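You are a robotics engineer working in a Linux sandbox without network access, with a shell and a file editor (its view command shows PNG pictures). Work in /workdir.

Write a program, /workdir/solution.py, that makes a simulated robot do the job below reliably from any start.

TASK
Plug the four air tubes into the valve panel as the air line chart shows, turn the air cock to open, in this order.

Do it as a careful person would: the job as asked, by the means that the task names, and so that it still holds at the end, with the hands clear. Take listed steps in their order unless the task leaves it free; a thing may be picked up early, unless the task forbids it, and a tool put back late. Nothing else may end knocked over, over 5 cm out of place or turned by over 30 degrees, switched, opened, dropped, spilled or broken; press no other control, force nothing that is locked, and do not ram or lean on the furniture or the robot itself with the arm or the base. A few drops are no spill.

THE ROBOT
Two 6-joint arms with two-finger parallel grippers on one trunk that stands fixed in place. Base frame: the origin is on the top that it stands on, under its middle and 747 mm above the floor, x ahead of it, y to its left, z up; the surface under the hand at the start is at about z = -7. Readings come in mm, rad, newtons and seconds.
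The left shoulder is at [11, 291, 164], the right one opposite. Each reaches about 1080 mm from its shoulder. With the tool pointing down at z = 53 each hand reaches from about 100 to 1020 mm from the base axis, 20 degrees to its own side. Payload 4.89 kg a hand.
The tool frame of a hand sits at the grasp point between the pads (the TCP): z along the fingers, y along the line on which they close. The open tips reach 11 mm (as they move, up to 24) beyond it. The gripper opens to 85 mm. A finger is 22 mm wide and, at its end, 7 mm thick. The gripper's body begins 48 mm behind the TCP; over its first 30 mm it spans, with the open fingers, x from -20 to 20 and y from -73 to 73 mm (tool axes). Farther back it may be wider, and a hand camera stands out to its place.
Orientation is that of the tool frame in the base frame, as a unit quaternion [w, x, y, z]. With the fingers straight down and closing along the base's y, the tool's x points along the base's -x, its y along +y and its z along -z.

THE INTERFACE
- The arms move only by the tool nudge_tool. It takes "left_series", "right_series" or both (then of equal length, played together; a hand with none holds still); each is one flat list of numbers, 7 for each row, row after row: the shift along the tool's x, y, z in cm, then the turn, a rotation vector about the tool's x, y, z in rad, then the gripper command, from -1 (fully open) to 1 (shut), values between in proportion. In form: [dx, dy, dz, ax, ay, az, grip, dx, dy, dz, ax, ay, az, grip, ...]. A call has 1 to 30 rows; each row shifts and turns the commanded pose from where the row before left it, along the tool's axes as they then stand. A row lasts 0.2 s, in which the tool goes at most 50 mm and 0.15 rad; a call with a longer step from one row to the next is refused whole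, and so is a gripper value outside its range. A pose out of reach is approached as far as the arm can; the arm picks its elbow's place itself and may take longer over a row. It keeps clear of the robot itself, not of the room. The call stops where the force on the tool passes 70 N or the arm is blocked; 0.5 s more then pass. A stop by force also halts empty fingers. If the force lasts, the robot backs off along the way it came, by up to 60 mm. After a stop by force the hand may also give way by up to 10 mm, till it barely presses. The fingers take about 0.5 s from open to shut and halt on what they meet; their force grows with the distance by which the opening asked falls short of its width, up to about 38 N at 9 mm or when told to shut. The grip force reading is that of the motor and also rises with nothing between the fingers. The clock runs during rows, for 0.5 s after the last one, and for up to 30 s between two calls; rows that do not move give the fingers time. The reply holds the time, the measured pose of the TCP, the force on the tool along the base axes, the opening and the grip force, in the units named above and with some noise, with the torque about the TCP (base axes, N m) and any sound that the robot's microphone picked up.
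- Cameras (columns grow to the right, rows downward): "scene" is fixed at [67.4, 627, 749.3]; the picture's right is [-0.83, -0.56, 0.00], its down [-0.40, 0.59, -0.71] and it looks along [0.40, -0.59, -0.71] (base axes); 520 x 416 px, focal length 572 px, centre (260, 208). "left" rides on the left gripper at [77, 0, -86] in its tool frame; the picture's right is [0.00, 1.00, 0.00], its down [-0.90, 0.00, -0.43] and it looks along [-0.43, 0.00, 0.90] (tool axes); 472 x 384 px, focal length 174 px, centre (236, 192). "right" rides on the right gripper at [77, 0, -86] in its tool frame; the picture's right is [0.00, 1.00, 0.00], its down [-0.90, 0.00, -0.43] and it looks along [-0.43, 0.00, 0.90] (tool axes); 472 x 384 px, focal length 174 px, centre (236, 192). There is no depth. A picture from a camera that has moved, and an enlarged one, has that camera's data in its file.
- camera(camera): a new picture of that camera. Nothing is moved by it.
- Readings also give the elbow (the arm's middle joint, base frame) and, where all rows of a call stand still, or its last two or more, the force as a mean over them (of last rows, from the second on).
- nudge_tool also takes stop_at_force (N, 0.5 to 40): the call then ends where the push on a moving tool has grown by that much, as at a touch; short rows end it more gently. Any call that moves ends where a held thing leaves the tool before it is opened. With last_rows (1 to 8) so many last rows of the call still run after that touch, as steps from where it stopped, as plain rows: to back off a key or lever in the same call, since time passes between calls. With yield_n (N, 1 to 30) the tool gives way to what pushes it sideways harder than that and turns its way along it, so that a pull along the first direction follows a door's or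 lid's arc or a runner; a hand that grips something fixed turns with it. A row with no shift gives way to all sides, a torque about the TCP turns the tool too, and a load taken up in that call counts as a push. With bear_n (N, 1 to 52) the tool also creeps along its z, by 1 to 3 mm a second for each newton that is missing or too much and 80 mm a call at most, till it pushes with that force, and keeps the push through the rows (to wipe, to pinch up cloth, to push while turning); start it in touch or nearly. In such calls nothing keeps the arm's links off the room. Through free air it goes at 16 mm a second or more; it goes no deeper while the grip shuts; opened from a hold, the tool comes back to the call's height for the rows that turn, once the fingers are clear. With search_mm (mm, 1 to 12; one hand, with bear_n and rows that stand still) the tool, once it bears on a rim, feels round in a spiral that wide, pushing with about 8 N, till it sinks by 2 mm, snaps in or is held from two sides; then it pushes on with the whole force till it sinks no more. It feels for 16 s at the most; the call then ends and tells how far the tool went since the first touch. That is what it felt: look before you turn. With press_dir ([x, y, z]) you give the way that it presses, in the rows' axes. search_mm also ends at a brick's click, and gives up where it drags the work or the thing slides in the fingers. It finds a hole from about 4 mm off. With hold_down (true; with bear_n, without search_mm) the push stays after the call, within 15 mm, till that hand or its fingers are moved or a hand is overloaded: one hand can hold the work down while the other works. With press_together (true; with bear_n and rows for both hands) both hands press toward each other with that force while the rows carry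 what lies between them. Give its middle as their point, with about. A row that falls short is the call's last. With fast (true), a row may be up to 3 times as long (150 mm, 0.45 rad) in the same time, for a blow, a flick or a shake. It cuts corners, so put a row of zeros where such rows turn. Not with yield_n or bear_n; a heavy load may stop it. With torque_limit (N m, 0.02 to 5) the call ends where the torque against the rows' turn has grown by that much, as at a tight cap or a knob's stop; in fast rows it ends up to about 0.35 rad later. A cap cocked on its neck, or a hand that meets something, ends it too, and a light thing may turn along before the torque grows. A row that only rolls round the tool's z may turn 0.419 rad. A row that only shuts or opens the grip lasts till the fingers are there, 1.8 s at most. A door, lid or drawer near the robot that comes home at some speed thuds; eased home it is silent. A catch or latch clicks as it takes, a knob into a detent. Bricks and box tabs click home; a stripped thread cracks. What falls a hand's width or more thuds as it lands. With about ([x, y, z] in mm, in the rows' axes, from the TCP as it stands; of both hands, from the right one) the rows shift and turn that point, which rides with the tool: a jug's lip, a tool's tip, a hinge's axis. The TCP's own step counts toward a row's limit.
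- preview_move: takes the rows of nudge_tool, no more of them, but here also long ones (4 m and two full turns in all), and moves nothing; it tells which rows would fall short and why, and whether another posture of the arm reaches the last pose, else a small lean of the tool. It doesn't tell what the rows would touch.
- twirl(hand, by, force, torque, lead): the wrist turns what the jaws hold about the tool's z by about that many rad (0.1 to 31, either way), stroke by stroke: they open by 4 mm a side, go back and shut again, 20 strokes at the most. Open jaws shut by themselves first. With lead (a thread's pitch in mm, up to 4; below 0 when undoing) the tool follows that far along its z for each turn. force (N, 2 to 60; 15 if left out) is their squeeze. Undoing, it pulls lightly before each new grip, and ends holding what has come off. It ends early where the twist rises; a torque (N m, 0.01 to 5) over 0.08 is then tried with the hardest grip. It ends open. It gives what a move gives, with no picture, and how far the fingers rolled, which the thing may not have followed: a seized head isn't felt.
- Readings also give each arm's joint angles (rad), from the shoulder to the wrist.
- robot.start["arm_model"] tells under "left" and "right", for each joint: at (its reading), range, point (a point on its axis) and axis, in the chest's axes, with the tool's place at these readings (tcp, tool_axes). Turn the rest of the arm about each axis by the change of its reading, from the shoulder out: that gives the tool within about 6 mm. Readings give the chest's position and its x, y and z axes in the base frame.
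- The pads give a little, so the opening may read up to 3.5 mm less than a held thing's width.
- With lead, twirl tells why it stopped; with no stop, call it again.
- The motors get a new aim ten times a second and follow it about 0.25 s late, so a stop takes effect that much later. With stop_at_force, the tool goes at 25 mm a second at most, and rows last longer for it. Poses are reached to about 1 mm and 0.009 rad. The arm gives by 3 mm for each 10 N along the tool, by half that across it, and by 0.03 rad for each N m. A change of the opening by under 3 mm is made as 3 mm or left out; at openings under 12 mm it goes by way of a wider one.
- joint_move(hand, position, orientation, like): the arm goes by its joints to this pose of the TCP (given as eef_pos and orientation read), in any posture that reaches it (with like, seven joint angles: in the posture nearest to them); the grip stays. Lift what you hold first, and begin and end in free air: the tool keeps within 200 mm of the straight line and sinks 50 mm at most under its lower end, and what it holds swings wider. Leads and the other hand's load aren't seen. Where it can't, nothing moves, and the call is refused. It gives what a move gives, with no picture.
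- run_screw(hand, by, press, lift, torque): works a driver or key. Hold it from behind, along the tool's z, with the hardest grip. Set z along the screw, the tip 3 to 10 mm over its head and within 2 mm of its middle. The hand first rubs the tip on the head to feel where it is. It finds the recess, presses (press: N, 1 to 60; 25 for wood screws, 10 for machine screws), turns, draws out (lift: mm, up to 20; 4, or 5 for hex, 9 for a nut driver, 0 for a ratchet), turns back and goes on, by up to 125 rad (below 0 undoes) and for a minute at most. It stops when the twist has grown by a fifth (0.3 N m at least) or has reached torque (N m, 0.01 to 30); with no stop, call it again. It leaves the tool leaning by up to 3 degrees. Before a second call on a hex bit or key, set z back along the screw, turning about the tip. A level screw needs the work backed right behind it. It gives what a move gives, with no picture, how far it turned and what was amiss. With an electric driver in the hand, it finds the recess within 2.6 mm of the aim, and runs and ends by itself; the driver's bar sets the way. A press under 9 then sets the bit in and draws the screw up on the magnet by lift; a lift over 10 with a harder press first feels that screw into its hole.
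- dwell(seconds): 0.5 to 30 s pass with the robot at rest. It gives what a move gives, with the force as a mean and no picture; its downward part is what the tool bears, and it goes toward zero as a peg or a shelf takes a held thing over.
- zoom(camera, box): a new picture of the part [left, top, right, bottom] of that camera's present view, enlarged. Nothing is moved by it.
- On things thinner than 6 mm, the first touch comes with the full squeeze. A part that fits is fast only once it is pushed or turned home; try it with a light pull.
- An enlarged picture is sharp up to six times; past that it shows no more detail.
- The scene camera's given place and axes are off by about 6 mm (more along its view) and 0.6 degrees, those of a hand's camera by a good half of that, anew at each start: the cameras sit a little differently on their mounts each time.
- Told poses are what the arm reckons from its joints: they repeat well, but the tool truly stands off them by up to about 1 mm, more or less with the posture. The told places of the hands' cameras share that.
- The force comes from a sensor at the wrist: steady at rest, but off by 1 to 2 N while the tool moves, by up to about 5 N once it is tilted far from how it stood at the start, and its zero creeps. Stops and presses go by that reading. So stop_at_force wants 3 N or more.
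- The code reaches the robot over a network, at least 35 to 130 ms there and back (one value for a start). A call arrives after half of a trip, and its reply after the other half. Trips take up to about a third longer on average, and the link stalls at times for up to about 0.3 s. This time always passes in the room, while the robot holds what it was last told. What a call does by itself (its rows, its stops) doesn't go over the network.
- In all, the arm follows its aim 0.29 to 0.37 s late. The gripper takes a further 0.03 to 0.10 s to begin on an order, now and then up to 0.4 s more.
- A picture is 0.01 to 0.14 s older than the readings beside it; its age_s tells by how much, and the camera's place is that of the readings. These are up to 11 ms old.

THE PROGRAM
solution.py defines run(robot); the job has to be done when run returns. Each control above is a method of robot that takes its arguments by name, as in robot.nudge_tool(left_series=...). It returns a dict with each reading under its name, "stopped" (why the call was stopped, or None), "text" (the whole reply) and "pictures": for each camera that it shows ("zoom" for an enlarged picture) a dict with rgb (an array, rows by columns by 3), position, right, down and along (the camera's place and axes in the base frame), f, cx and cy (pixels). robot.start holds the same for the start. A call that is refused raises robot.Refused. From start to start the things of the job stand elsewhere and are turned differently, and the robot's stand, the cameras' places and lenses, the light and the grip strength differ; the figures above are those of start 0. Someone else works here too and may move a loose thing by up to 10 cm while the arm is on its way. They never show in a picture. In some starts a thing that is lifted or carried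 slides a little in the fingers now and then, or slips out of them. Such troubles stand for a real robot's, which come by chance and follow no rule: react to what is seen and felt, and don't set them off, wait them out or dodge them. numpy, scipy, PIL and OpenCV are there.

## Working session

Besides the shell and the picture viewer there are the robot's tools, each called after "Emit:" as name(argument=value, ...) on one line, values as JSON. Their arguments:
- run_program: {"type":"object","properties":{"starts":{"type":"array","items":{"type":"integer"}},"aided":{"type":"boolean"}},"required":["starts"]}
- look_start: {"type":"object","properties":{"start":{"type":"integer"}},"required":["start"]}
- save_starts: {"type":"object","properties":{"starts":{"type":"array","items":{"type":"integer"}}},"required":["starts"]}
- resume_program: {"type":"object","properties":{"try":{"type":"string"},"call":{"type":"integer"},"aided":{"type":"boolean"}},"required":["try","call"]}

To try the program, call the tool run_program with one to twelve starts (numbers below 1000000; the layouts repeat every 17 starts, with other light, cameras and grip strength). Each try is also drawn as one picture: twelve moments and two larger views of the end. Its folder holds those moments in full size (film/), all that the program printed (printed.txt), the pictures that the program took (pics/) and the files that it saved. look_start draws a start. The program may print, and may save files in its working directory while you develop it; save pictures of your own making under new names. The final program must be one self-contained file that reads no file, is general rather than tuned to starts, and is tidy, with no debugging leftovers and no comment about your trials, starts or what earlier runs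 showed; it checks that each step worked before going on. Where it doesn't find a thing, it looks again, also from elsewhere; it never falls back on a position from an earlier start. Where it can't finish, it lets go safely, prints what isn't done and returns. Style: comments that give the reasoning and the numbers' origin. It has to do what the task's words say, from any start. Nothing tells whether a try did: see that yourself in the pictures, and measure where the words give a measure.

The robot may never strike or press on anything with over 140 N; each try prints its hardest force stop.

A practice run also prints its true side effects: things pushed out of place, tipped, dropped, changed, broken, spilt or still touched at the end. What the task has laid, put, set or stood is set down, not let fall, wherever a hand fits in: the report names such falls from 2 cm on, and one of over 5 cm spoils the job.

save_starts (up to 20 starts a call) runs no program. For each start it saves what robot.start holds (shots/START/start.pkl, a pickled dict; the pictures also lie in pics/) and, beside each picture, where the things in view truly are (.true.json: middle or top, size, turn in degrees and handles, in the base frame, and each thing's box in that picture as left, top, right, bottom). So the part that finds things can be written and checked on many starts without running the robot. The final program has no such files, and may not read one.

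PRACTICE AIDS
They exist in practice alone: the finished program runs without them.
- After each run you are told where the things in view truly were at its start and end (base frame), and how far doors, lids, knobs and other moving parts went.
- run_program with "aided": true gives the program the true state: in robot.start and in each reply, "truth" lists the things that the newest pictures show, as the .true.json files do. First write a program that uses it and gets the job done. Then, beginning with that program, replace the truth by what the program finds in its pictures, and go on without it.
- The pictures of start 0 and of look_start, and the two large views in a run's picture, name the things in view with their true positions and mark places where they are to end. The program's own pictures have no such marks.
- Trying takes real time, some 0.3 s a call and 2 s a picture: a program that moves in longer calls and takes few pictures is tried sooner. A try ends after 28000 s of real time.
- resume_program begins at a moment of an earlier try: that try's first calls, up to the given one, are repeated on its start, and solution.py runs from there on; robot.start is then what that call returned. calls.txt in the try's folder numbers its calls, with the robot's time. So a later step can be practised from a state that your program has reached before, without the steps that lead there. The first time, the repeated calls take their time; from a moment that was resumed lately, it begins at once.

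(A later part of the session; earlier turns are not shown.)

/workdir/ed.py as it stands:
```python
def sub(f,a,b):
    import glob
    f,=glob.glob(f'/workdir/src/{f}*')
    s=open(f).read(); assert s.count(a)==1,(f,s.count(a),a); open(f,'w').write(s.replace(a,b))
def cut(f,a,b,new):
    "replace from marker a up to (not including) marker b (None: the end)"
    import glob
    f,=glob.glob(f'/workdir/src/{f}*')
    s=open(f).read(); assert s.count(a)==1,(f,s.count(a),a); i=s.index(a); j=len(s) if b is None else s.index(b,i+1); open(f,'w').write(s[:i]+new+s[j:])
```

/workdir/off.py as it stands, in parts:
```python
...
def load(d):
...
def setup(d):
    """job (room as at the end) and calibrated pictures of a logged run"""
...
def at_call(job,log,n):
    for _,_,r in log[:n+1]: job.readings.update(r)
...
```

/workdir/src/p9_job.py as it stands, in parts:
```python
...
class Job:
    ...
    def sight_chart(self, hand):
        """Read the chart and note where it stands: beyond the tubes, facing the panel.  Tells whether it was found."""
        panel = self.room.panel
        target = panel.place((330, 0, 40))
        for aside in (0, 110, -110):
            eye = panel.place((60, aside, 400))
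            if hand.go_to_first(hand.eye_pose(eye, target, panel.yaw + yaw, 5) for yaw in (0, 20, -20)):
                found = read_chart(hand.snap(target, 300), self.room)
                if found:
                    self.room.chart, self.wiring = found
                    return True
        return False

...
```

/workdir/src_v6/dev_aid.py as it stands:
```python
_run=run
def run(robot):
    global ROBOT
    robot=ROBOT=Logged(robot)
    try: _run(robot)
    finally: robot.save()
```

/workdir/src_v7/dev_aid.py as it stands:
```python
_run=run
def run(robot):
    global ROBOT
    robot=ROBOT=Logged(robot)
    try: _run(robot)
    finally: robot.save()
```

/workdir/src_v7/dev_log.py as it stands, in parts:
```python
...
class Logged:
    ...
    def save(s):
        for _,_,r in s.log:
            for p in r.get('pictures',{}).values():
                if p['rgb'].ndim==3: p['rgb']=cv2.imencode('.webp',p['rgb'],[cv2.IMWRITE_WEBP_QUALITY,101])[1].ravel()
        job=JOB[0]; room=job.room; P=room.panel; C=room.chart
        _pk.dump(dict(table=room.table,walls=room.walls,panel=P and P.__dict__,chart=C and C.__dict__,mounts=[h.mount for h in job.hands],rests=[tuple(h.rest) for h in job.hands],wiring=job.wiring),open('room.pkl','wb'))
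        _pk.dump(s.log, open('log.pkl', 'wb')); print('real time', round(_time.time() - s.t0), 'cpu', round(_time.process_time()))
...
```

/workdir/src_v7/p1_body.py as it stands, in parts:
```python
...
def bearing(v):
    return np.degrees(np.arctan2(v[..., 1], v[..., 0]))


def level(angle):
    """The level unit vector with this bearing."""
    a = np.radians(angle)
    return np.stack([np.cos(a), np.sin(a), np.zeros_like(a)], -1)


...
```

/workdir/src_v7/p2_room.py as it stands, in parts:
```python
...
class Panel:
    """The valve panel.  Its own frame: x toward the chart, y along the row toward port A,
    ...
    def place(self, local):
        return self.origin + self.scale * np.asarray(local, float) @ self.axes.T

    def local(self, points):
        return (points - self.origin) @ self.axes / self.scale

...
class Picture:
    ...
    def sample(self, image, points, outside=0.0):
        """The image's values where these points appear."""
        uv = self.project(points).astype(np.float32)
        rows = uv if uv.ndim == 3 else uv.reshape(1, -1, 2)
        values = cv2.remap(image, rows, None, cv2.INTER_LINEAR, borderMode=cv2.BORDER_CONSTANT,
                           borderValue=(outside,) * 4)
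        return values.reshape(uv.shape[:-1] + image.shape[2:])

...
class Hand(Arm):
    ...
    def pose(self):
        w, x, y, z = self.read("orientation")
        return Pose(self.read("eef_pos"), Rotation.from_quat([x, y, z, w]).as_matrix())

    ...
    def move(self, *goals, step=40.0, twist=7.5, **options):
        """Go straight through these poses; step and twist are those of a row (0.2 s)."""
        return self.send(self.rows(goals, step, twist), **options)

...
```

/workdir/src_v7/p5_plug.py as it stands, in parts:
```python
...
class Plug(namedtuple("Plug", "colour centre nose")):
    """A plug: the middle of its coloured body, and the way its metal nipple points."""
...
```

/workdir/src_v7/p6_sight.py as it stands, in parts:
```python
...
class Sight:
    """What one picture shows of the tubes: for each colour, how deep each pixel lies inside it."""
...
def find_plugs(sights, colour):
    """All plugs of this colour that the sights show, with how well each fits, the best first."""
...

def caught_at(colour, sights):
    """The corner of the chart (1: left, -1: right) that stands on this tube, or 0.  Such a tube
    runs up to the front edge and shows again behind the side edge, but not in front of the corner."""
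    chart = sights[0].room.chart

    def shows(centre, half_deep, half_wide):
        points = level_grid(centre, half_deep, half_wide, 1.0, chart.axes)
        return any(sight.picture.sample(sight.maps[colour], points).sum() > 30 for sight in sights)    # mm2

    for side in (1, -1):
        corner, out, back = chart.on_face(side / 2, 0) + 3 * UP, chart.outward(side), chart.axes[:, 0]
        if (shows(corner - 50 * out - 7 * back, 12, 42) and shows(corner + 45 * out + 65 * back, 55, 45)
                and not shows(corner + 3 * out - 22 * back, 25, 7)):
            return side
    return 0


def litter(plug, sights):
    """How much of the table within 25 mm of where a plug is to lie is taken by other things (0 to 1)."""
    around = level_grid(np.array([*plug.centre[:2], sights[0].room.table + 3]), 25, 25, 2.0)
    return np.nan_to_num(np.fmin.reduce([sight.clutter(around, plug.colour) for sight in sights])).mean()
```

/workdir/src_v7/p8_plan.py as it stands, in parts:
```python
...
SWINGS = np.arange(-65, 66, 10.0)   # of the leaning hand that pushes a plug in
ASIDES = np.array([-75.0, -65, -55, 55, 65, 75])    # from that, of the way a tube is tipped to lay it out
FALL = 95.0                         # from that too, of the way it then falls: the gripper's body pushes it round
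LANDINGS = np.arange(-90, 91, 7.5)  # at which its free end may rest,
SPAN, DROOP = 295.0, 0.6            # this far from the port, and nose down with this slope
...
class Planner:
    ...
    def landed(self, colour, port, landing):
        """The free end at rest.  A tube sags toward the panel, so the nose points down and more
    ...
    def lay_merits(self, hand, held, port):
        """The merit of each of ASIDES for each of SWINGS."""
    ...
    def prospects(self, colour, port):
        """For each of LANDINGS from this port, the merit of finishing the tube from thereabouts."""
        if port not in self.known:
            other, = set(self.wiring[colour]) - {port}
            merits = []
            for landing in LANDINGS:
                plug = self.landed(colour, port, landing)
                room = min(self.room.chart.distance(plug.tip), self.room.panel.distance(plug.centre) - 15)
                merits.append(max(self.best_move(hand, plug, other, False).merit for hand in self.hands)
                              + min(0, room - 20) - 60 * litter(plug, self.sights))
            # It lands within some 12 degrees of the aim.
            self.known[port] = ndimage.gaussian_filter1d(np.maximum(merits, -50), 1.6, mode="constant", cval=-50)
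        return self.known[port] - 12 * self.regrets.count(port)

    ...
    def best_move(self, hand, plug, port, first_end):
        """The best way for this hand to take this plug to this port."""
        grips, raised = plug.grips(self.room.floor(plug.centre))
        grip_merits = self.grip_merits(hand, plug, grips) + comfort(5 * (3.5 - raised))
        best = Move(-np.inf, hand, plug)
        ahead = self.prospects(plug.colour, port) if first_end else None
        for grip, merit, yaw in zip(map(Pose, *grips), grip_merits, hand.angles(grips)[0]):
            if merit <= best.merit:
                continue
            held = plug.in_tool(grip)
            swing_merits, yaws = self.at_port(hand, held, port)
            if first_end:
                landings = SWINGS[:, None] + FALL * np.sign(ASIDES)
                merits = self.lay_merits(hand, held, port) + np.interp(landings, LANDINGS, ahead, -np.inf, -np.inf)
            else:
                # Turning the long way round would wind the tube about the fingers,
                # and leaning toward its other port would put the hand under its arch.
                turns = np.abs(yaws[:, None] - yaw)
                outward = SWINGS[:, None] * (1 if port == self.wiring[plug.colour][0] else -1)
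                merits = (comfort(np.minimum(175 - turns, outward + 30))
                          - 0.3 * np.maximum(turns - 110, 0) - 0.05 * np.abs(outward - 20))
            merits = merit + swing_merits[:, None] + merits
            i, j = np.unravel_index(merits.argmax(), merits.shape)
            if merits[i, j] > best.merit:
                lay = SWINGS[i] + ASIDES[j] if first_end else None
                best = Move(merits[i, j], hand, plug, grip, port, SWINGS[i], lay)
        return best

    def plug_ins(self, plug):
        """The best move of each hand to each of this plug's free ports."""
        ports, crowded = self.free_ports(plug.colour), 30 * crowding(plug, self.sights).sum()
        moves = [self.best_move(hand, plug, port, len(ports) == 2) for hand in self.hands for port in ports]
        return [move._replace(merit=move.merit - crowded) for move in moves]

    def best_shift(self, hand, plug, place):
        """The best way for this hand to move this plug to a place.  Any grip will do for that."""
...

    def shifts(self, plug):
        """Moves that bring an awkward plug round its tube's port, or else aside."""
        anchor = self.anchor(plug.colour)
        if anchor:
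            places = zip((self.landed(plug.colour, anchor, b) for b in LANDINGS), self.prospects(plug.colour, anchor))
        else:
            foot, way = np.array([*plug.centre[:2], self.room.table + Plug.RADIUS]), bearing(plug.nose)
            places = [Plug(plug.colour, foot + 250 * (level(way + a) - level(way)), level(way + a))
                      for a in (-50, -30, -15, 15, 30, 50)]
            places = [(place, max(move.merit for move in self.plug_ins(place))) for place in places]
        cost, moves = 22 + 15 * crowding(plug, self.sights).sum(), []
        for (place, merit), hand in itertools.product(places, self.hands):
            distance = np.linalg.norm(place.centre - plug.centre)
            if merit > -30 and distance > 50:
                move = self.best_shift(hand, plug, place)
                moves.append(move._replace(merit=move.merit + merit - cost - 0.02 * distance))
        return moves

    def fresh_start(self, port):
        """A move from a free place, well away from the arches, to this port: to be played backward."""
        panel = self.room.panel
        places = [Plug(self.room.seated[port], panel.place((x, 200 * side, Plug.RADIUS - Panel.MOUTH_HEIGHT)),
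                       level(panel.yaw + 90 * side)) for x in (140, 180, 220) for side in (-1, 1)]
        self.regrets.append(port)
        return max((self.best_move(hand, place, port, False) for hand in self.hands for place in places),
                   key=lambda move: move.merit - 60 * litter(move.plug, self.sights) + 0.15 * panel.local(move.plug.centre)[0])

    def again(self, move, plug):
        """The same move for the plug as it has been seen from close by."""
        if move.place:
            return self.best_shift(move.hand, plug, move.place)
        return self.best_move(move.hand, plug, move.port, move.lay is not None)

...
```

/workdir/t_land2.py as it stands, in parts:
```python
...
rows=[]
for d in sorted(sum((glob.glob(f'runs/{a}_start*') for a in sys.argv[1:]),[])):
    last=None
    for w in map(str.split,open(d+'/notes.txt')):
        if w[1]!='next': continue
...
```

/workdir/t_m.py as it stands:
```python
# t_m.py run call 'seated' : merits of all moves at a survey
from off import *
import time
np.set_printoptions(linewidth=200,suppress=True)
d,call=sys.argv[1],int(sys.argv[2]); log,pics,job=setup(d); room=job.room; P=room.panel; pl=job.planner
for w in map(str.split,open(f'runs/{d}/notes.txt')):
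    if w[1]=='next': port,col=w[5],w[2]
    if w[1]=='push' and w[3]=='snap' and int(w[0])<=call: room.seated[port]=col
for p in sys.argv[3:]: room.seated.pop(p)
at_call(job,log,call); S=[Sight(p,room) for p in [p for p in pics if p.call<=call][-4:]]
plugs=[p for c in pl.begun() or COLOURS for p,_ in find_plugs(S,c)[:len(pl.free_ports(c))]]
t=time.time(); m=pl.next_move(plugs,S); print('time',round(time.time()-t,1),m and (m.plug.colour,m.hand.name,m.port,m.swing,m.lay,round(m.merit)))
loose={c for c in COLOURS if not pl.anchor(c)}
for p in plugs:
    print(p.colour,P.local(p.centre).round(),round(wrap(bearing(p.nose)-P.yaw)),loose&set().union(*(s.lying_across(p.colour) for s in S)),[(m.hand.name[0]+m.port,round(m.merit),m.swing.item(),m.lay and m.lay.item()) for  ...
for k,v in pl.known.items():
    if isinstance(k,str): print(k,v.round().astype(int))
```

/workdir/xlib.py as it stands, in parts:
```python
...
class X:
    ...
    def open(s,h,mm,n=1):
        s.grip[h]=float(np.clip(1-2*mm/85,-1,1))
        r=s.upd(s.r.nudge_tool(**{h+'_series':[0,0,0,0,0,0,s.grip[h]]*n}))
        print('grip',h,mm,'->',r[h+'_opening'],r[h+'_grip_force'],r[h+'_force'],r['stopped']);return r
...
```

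```bash
cd /workdir && cat > /tmp/e.py <<'EOF'
from ed import *
sub('p6','''def caught_at(colour, sights):''','''def bend(plug, sights):
    """By how many degrees a lying tube turns left, a finger's length after it has left this plug."""
    turns, back = np.arange(-90, 91, 3.0), bearing(-plug.nose)
    knee = np.array([*plug.centre[:2], sights[0].room.table + 5]) + 45 * level(back)
    rays = knee + np.arange(40, 90, 2.0)[:, None] * level(back + turns)[:, None]
    shown = np.max([sight.picture.sample(sight.maps[plug.colour], rays).mean(1) for sight in sights], 0)
    return turns[shown.argmax()] if shown.max() > 0.2 else 0.0


def caught_at(colour, sights):''')
EOF
PYTHONPATH=. python /tmp/e.py; cat > t_bend.py <<'EOF'
from off import *
from multiprocessing import Pool
def one(d):
    log,pics,job=setup(d); room=job.room; P=room.panel; out=[]; last=None
    for w in map(str.split,open(d+'/notes.txt')):
        if w[1]=='push' and w[3]=='snap': room.seated[port]=col
        if w[1]=='descent' and last and last[1] is None:
            call=int(last[0][0]); S=[Sight(p,room) for p in [p for p in pics if p.call<=call][-4:]]
            at_call(job,log,int(w[0])); h=job.hands[last[0][4]=='right']
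            ps=find_plugs(S,col)
            if ps:
                p=min((p for p,_ in ps),key=lambda p:np.linalg.norm(p.centre-h.pose.p)); last[1]=bend(p,S)
        if w[1]!='next': continue
        port,col=w[5],w[2]
        if last and last[1] is not None:
            l=last[0]; sw=float(l[7]); lay=float(l[9]); s=np.sign(lay-sw)
            if 'landed' in w: i=w.index('landed'); r,f=float(w[i+2]),s*(float(w[i+4])-sw)
            else: r=f=np.nan
            out.append((int(d.split('start')[-1]),int(l[0]),s,abs(lay-sw),s*last[1],r,f))
        last=[w,None] if w[9]!='None' else None
    return out
ds=sorted(sum((glob.glob(f'runs/{a}_start*') for a in sys.argv[1:]),[]))
R=np.array(sum(Pool(4).map(one,ds),[])); np.save('bend.npy',R)
EOF
nproc; time python t_bend.py 030 031 032 034 037; python -c "
import numpy as np; np.set_printoptions(suppress=True,linewidth=200)
R=np.load('bend.npy'); print(len(R))
for lo,hi in zip([-99,-40,-25,-15,-8,0,8,15,25,40],[-40,-25,-15,-8,0,8,15,25,40,99]):
    m=(R[:,4]>=lo)&(R[:,4]<hi)
    if m.any(): print(lo,hi,m.sum(),'lost',np.isnan(R[m,5]).sum(),'fall',np.nanmean(R[m,6]).round(),np.nanstd(R[m,6]).round(),'r',np.nanmean(R[m,5]).round(),np.nanstd(R[m,5]).round())
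print(R[(np.abs(R[:,4])>20)|np.isnan(R[:,5])|(np.abs(R[:,6]-93)>22)].round())"
```

```text
2
261
-99 -40 6 lost 0 fall 86.0 5.0 r 325.0 15.0
-40 -25 3 lost 0 fall 84.0 7.0 r 312.0 13.0
-25 -15 10 lost 0 fall 82.0 3.0 r 277.0 36.0
-15 -8 17 lost 0 fall 80.0 26.0 r 297.0 12.0
-8 0 75 lost 1 fall 92.0 13.0 r 293.0 14.0
0 8 112 lost 1 fall 94.0 7.0 r 292.0 16.0
8 15 17 lost 2 fall 99.0 10.0 r 285.0 14.0
15 25 13 lost 6 fall 116.0 11.0 r 291.0 19.0
25 40 4 lost 1 fall 52.0 68.0 r 205.0 83.0
40 99 4 lost 3 fall -48.0 0.0 r 104.0 0.0
[[   0.   58.    1.   65.   18.   nan   nan]
 [ 103.   58.    1.   65.  -24.  312.   83.]
 [ 111.  132.   -1.   65.  -24.  234.   84.]
 [  12.  119.    1.   65.  -33.  326.   77.]
 [  13.  245.    1.   65.   24.  308.  128.]
 [  13.  318.   -1.   65.   54.  104.  -48.]
 [  13.  407.    1.   65.  -51.  334.   92.]
 [   3.  292.    1.   65.   27.  152.   98.]
 [ 170.   58.    1.   65.   18.   nan   nan]
 [ 170.  306.    1.   65.  -42.  326.   81.]
 [ 171.   58.    1.   65.  -21.  312.   84.]
 [ 171.  228.   -1.   65.   21.  295.  111.]
 [ 173.  300.    1.   65.  -24.  286.   78.]
 [ 173.  492.    1.   65.  -48.  292.   77.]
 [ 179.  173.   -1.   65.  -21.  233.   85.]
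 [ 181.  235.   -1.   65.   -3.  288.   -0.]
 [ 182.  177.    1.   65.    9.   nan   nan]
 [ 183.  175.    1.   65.    0.   nan   nan]
 [ 183.  251.   -1.   65.   36.  323.  -45.]
 [ 184.  116.   -1.   65.   18.   nan   nan]
 [1000.  115.   -1.   65.   15.   nan   nan]
 [1000.  183.    1.   65.   21.  307.  127.]
 [1003.   58.    1.   65.   18.   nan   nan]
 [1004.   58.    1.   65.  -21.  312.   80.]
 [1006.  286.    1.   65.   30.  141.  102.]
 [1008.  232.    1.   65.   18.  299.  122.]
 [1012.  119.   -1.   65.  -21.  233.   85.]
 [1015.   60.   -1.   65.   12.  282.  120.]
 [1015.  226.    1.   65.    9.   nan   nan]
 [1015.  296.    1.   55.  -30.  316.   94.]
 [1023.  295.    1.   65.  -33.  294.   82.]
 [1032.  259.    1.   65.    9.  306.  116.]
 [1032.  486.    1.   75.  -72.  337.   91.]
 [1032.  733.    1.   65.  -72.  335.   85.]
 [1020.   58.    1.   65.   21.   nan   nan]
 [1020.  187.   -1.   65.   33.   nan   nan]
 [1020.  385.   -1.   65.  -54.  325.   87.]
 [1021.   58.    1.   65.  -21.  312.   84.]
 [1021.  237.    1.   65.  -12.  291.  -17.]
 [1025.  239.    1.   65.   18.  292.  119.]
 [1029.  121.   -1.   65.  -21.  234.   84.]
 [1031.  118.    1.   75.   -6.   nan   nan]
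 [1031.  193.   -1.   65.   42.   nan   nan]
 [1031.  267.   -1.   65.   51.   nan   nan]
 [1031.  433.   -1.   65.   51.   nan   nan]
 [1031.  507.    1.   65.    3.  285.  116.]]
real	1m56.604s
user	3m46.048s
sys	0m1.571s
```

```bash
cd /workdir && python -c "
import numpy as np; np.set_printoptions(suppress=True,linewidth=200)
R=np.load('bend.npy')
for b in np.unique(R[:,4]):
    m=(R[:,4]==b)
    if -30<b<30: print(b,m.sum(),'65:',np.sort(R[m&(R[:,3]==65),6])[[0,-1]] if (m&(R[:,3]==65)).any() else '',np.nanmedian(R[m&(R[:,3]==65),6]),'75:',R[m&(R[:,3]==75),6])
" 2>/dev/null
cat > /tmp/e.py <<'EOF'
from ed import *
sub('p6','shown.max() > 0.2','shown.max() > 0.4')
sub('p8','''FALL = 95.0                         # from that too, of the way it then falls: the gripper's body pushes it round
''','''FALLS = (83, 93, 100, 122)          # from that too, of the way it then falls (the gripper's body pushes it round),
BENDS = (-15, 0, 10, 20)            # if it is bent by so much against that tipping
''')
sub('p8','''        ahead = self.prospects(plug.colour, port) if first_end else None
''','''        if first_end:
            # A tube that is tipped against much of a bend curls back onto the panel.
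            against = np.sign(ASIDES) * bend(plug, self.sights)
            landings = SWINGS[:, None] + np.sign(ASIDES) * np.interp(against, BENDS, FALLS)
            outlook = (np.interp(landings, LANDINGS, self.prospects(plug.colour, port), -np.inf, -np.inf)
                       - 2 * np.clip(against - 8, 0, 30))
''')
sub('p8','''                landings = SWINGS[:, None] + FALL * np.sign(ASIDES)
                merits = self.lay_merits(hand, held, port) + np.interp(landings, LANDINGS, ahead, -np.inf, -np.inf)
''','''                merits = self.lay_merits(hand, held, port) + outlook
''')
EOF
PYTHONPATH=. python /tmp/e.py; python t_m.py 037_start1020 58 | head -12; python t_m.py 037_start1031 193 2 | head -9
```

```text
-24.0 3 65: [78. 84.] 83.0 75: []
-21.0 6 65: [80. 85.] 84.0 75: []
-18.0 1 65: [78. 78.] 78.0 75: []
-15.0 3 65: [113. 113.] 113.0 75: [87. 90.]
-12.0 7 65: [-17. 110.] 76.0 75: []
-9.0 7 65: [78. 94.] 85.0 75: []
-6.0 12 65: [84. 99.] 91.0 75: [nan]
-3.0 63 65: [ -0. 111.] 93.5 75: [110.  98.  94.  92.  91. 103.  94. 103.  99. 109.  93.  90.]
0.0 79 65: [80. nan] 93.5 75: [ 87. 103. 106.  93. 102.  94.  98. 110.  94.  91. 104. 115.]
3.0 26 65: [ 81. 116.] 96.0 75: [94.]
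6.0 7 65: [ 81. 106.] 94.0 75: []
9.0 13 65: [87. nan] 98.0 75: []
12.0 4 65: [ 87. 120.] 94.5 75: []
15.0 3 65: [97. nan] 102.0 75: []
18.0 6 65: [119.  nan] 120.5 75: []
21.0 3 65: [111.  nan] 119.0 75: []
24.0 1 65: [128. 128.] 128.0 75: []
27.0 1 65: [98. 98.] 98.0 75: []
time 7.2 ('red', 'left', 'D', np.float64(25.0), np.float64(-40.0), -1)
blue [ 131. -141.  -44.] -110 set() [('l1', -18, 35.0, -30.0), ('lC', -16, 35.0, -40.0), ('r1', -12, -35.0, 30.0), ('rC', -16, -45.0, 20.0)]
blue [166. 255. -45.] 95 set() [('l1', -8, 35.0, -30.0), ('lC', -6, 35.0, -40.0), ('r1', -1, -35.0, 30.0), ('rC', -5, -35.0, 40.0)]
yellow [ 211. -349.  -45.] -74 {'blue'} [('lA', -23, 35.0, -40.0), ('l2', -16, 35.0, -40.0), ('rA', -11, -45.0, 20.0), ('r2', -14, -35.0, 40.0)]
red [263. 205. -45.] 71 set() [('l3', -6, 35.0, -30.0), ('lD', -2, 35.0, -40.0), ('r3', -7, -35.0, 30.0), ('rD', -6, 55.0, -10.0)]
red [ 218. -189.  -45.] -98 set() [('l3', -4, 35.0, -30.0), ('lD', -1, 25.0, -40.0), ('r3', -30, -55.0, 10.0), ('rD', -6, 55.0, -10.0)]
green [260. 142. -45.] 87 set() [('lB', -9, 45.0, -20.0), ('l4', -6, 45.0, -20.0), ('rB', -2, -35.0, 30.0), ('r4', -7, -45.0, 20.0)]
green [ 257. -259.  -45.] -104 set() [('lB', -6, 35.0, -30.0), ('l4', -3, 35.0, -30.0), ('rB', -31, -55.0, 10.0), ('r4', -37, -65.0, np.float64(0.0))]
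1 [-39 -32 -23 -14  -8  -6  -7 -11 -17 -24 -31 -34 -31 -25 -17 -10  -6  -3  -1  -1  -1  -2  -5 -10 -20]
C [-23 -14  -8  -5  -4  -4  -5  -5  -7 -12 -21 -32 -40 -43 -38 -29 -18 -10  -5  -3  -4  -9 -18 -29 -39]
A [-43 -34 -23 -14  -8  -6  -6  -8 -12 -17 -22 -23 -21 -16  -9  -4  -2  -1  -1  -1  -2  -3  -5 -11 -21]
2 [-45 -38 -27 -15  -8  -6  -8 -14 -22 -31 -39 -42 -39 -31 -22 -14  -9  -6  -5  -5  -4  -4  -5 -11 -20]
time 5.9 ('yellow', 'right', '2', np.float64(-45.0), np.float64(20.0), -20)
yellow [219. 197. -45.] 100 set() [('l2', -109, 35.0, -30.0)]
yellow [ 127. -173.  -45.] -94 set() [('l2', -24, 25.0, -40.0), ('r2', -20, -45.0, 20.0)]
red [ 215. -199.  -45.] -75 {'yellow', 'green'} [('r3', -16, -45.0, 30.0), ('rD', -9, 45.0, -30.0)]
red [147. 185. -45.] 92 {'yellow', 'green'} [('l3', -4, 35.0, -30.0), ('lD', -3, 35.0, -40.0)]
green [ 177. -142.  -44.] -98 {'yellow'} [('lB', -48, 5.0, -60.0), ('l4', -11, 35.0, -40.0), ('rB', -41, -55.0, np.float64(0.0)), ('r4', -10, -45.0, 20.0)]
green [195. 248. -45.] 91 {'yellow'} [('l4', -7, 35.0, -40.0)]
A [-43 -35 -23 -14  -8  -6  -6  -9 -16 -26 -36 -43 -43 -41 -39 -41 -45 -48 -50 -50 -50 -50 -50 -50 -50]
2 [-47 -42 -33 -23 -16 -13 -13 -14 -18 -24 -33 -40 -42 -38 -31 -23 -17 -15 -16 -19 -22 -24 -24 -25 -30]
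```

```bash
cd /workdir && cat > /tmp/e.py <<'EOF'
from ed import *
sub('p8','''                merits.append(max(self.best_move(hand, plug, other, False).merit for hand in self.hands)
                              + min(0, room - 20) - 60 * litter(plug, self.sights))
            # It lands within some 12 degrees of the aim.
            self.known[port] = ndimage.gaussian_filter1d(np.maximum(merits, -50), 1.6, mode="constant", cval=-50)
''','''                merit = (max(self.best_move(hand, plug, other, False).merit for hand in self.hands)
                         + min(0, room - 20) - 60 * litter(plug, self.sights))
                # A plug that lies badly can be dragged away, unless it has slid to where no hand gets at it.
                slid = plug._replace(centre=plug.centre + min(room - 20, 20) * level(self.room.panel.yaw + landing))
                lost = all(self.best_shift(hand, slid, slid).merit == -np.inf for hand in self.hands)
                merits.append(max(merit, -50) - 60 * lost)
            # It lands within some 12 degrees of the aim.
            self.known[port] = ndimage.gaussian_filter1d(merits, 1.6, mode="constant", cval=-50)
''')
EOF
PYTHONPATH=. python /tmp/e.py;  python t_m.py 037_start1031 118; python t_m.py 037_start1049 58 ; grep -h " seen " runs/037_start1049/notes.txt | head -1
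```

```text
time 10.6 ('yellow', 'left', '2', np.float64(35.0), np.float64(-30.0), -22)
yellow [ 188. -308.  -45.] -78 set() [('r2', -30, -45.0, 30.0)]
yellow [211.  73. -45.] 72 set() [('l2', -22, 35.0, -30.0), ('r2', -46, -55.0, 10.0)]
red [ 215. -199.  -45.] -75 {'yellow', 'green'} [('r3', -15, -45.0, 20.0), ('rD', -4, 45.0, -30.0)]
red [147. 185. -45.] 93 {'yellow', 'green'} [('l3', -12, 45.0, -20.0), ('lD', -3, 35.0, -40.0)]
green [ 175. -141.  -44.] -100 {'yellow'} [('lB', -71, 5.0, -60.0), ('l4', -23, 35.0, -40.0), ('rB', -70, -65.0, np.float64(0.0)), ('r4', -21, -45.0, 20.0)]
green [190. 248. -45.] 95 {'yellow'} [('l4', -10, 35.0, -40.0)]
A [ -70  -62  -42  -23  -11   -6   -6   -9  -16  -26  -36  -43  -46  -48  -55  -66  -80  -92 -102 -107 -109 -109 -107 -100  -87]
2 [-59 -57 -46 -30 -19 -14 -13 -14 -18 -24 -33 -40 -42 -39 -31 -23 -18 -19 -27 -41 -57 -64 -58 -47 -40]
3 [-60 -62 -53 -35 -18  -9  -5  -5 -10 -18 -28 -35 -37 -33 -25 -16 -10  -7  -9 -14 -23 -32 -35 -35 -36]
D [-19  -9  -3  -1   0   0   0   0  -1  -3  -9 -19 -30 -37 -35 -27 -17  -9  -6  -6  -9 -20 -38 -57 -67]
B [ -58  -47  -31  -17   -9   -6   -6   -9  -16  -27  -37  -44  -47  -45  -39  -33  -35  -50  -72  -93 -104 -106 -101  -91  -76]
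4 [-35 -28 -20 -13  -9  -7  -7  -8 -12 -19 -29 -37 -39 -35 -26 -17  -9  -5  -5  -7 -14 -27 -46 -63 -70]
time 12.8 ('red', 'left', 'D', np.float64(25.0), np.float64(-40.0), -1)
blue [ 103. -129.  -45.] -69 set() [('l1', -37, 45.0, -20.0), ('lC', -19, 55.0, -10.0), ('r1', -4, -35.0, 40.0), ('rC', -8, -25.0, 50.0)]
blue [107. 274. -45.] 78 set() [('l1', -8, 45.0, -20.0), ('lC', -3, 35.0, -30.0), ('r1', -3, -35.0, 30.0), ('rC', -7, -35.0, 40.0)]
yellow [ 317. -282.  -45.] -77 {'red'} [('lA', -16, -55.0, 10.0), ('l2', -6, 35.0, -30.0), ('rA', -21, -45.0, 10.0), ('r2', -18, -55.0, 10.0)]
yellow [162.  91. -45.] 136 {'red'} [('lA', -12, -45.0, 20.0), ('l2', -88, 55.0, -10.0), ('rA', -12, -45.0, 10.0), ('r2', -6, -35.0, 30.0)]
red [ 161. -173.  -45.] -102 set() [('l3', -6, 45.0, -20.0), ('lD', -1, 25.0, -40.0), ('r3', -5, -45.0, 20.0), ('rD', -6, 55.0, -10.0)]
red [218. 232. -45.] 86 set() [('l3', -7, 45.0, -20.0), ('lD', -2, 35.0, -40.0), ('r3', -4, -45.0, 20.0), ('rD', -6, 55.0, -10.0)]
green [226.  86. -45.] 101 set() [('lB', -18, 35.0, -30.0), ('l4', -3, 35.0, -30.0), ('rB', -4, -45.0, 20.0), ('r4', -6, -45.0, 20.0)]
green [ 376. -281.  -45.] -76 set() [('rB', -36, -55.0, 20.0)]
1 [-67 -60 -43 -23 -10  -5  -5  -9 -15 -24 -32 -38 -39 -34 -24 -15  -8  -4  -3  -2  -3  -8 -18 -34 -48]
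C [-21 -12  -6  -3  -1  -1  -1  -2  -6 -13 -23 -34 -42 -43 -38 -29 -19 -12  -8  -6  -7 -12 -25 -41 -54]
A [-71 -64 -45 -25 -13  -8  -8 -11 -18 -28 -37 -43 -42 -35 -25 -14  -7  -4  -3  -4  -5  -7 -13 -22 -34]
2 [-64 -65 -54 -34 -17  -7  -5  -8 -15 -25 -34 -41 -42 -37 -28 -18 -10  -7  -6  -7 -13 -25 -41 -55 -63]
3 [-53 -53 -45 -29 -14  -6  -4  -9 -17 -27 -36 -42 -43 -38 -28 -17  -9  -4  -2  -4  -7 -14 -24 -38 -50]
D [-19  -9  -3  -1   0   0  -1  -1  -3  -7 -14 -23 -33 -39 -38 -31 -21 -14  -9  -8 -10 -16 -28 -44 -55]
B [-58 -46 -30 -16  -9  -7  -7 -12 -19 -29 -39 -45 -45 -41 -32 -21 -11  -5  -2  -1  -2  -4  -7 -13 -23]
4 [-25 -16 -10  -5  -3  -1  -2  -6 -14 -24 -35 -42 -43 -38 -29 -18 -10  -5  -4  -5 -10 -19 -32 -47 -57]
60 seen [('b', 103, -129, 5), ('b', 107, 273, 1), ('y', 317, -280, 4), ('y', 163, 92, 12), ('r', 218, 232, -2), ('r', 161, -171, 2)]
```

```bash
cd /workdir && cat > /tmp/e.py <<'EOF'
from ed import *
sub('p8','''    def shifts(self, plug):
        """Moves that bring an awkward plug round its tube's port, or else aside."""''','''    def open_places(self, colour):
        """Places for a plug whose tube is to lie on the open table, along the panel."""
        panel = self.room.panel
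        return [Plug(colour, panel.place((x, 200 * side, Plug.RADIUS - Panel.MOUTH_HEIGHT)),
                     level(panel.yaw + 90 * side)) for x in (140, 180, 220) for side in (-1, 1)]

    def shifts(self, plug):
        """Moves that bring an awkward plug round its tube's port, or else aside."""''')
sub('p8','''                      for a in (-50, -30, -15, 15, 30, 50)]
''','''                      for a in (-50, -30, -15, 15, 30, 50)]
            places += [place for place in self.open_places(plug.colour) if place.nose @ plug.nose > 0]
''')
cut('p8','''        panel = self.room.panel
        places = [Plug(self.room.seated[port]''','''    def again(''','''        self.regrets.append(port)
        moves = [self.best_move(hand, place, port, False)
                 for hand in self.hands for place in self.open_places(self.room.seated[port])]
        return max(moves, key=lambda move: (move.merit - 60 * litter(move.plug, self.sights)
                                            + 0.15 * self.room.panel.local(move.plug.centre)[0]))

''')
EOF
PYTHONPATH=. python /tmp/e.py; python t_m.py 037_start1031 591 2 | head -3;  python t_m.py 037_start1031 433 | head -3; cat t_smoke.py | head -30; ./build.sh src/dev_log.py src/dev_note.py src/dev_aid.py
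```

```text
time 4.2 None
yellow [ 51. 273. -45.] 131 set() []
A [ -70  -62  -42  -21   -8   -3   -3   -7  -15  -26  -36  -43  -46  -48  -55  -66  -80  -92 -102 -107 -109 -109 -107 -100  -87]
time 2.0 ('yellow', 'right', None, None, None, -44)
yellow [ 215. -190.  -45.] -95 set() []
2 [-66 -68 -59 -41 -24 -14 -11 -14 -20 -30 -39 -45 -47 -45 -38 -30 -24 -25 -36 -54 -69 -72 -63 -49 -41]
from off import *
import time
for d in sys.argv[1:]:
    log,pics,job=setup(d); P=job.room.panel
    call=int([l.split()[0] for l in open(f'runs/{d}/notes.txt') if ' seen ' in l][0]); at_call(job,log,call)
    S=[Sight(p,job.room) for p in [p for p in pics if p.call<=call][-4:]]
    plugs=[p for c in COLOURS for p,_ in find_plugs(S,c)[:2]]
    m=job.planner.next_move(plugs,S)
    print(d,m.plug.colour,m.port,round(m.merit),[(p.colour[0],*P.local(p.centre)[:2].round().astype(int).tolist(),float(np.round(max(q.merit for q in job.planner.plug_ins(p))))) for p in plugs])
    for port,col in (('B','green'),('4','green'),('D','red'),('1','blue')):
        job.room.seated={port:col}; m=job.planner.fresh_start(port); print('   ',port,m.hand.name,P.local(m.plug.centre).round(),np.round(m.merit),end='')
    print()
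```

```bash
cd /workdir && cat > /tmp/e.py <<'EOF'
from ed import *
sub('p8','''            places = zip((self.landed(plug.colour, anchor, b) for b in LANDINGS), self.prospects(plug.colour, anchor))
''','''            places = [self.landed(plug.colour, anchor, landing) for landing in LANDINGS]
            merits = self.prospects(plug.colour, anchor)
''')
sub('p8','''            places = [(place, max(move.merit for move in self.plug_ins(place))) for place in places]
''','''            merits = [max(move.merit for move in self.plug_ins(place)) for place in places]
''')
sub('p8','''itertools.product(places, self.hands):
''','''itertools.product(zip(places, merits), self.hands):
''')
sub('p8','if merit > -30 and distance > 50','if merit > min(-30, max(merits) - 10) and distance > 50')
EOF
PYTHONPATH=. python /tmp/e.py; python t_m.py 037_start1031 591 2 | head -2; python t_smoke.py 037_start1031; ./build.sh src/dev_log.py src/dev_note.py src/dev_aid.py
```

```text
time 3.8 None
yellow [ 51. 273. -45.] 131 set() []
037_start1031 blue C -3 [('b', 133, -139, -3.0), ('y', 189, -306, -20.0), ('y', 212, 74, -21.0), ('r', 216, -197, -0.0), ('r', 148, 187, -3.0), ('g', 176, -139, -19.0)]
    B left [220. 200. -45.] -1.0    4 left [220. 200. -45.] -0.0    D right [ 220. -200.  -45.] -1.0    1 left [220. 200. -45.] -0.0
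```

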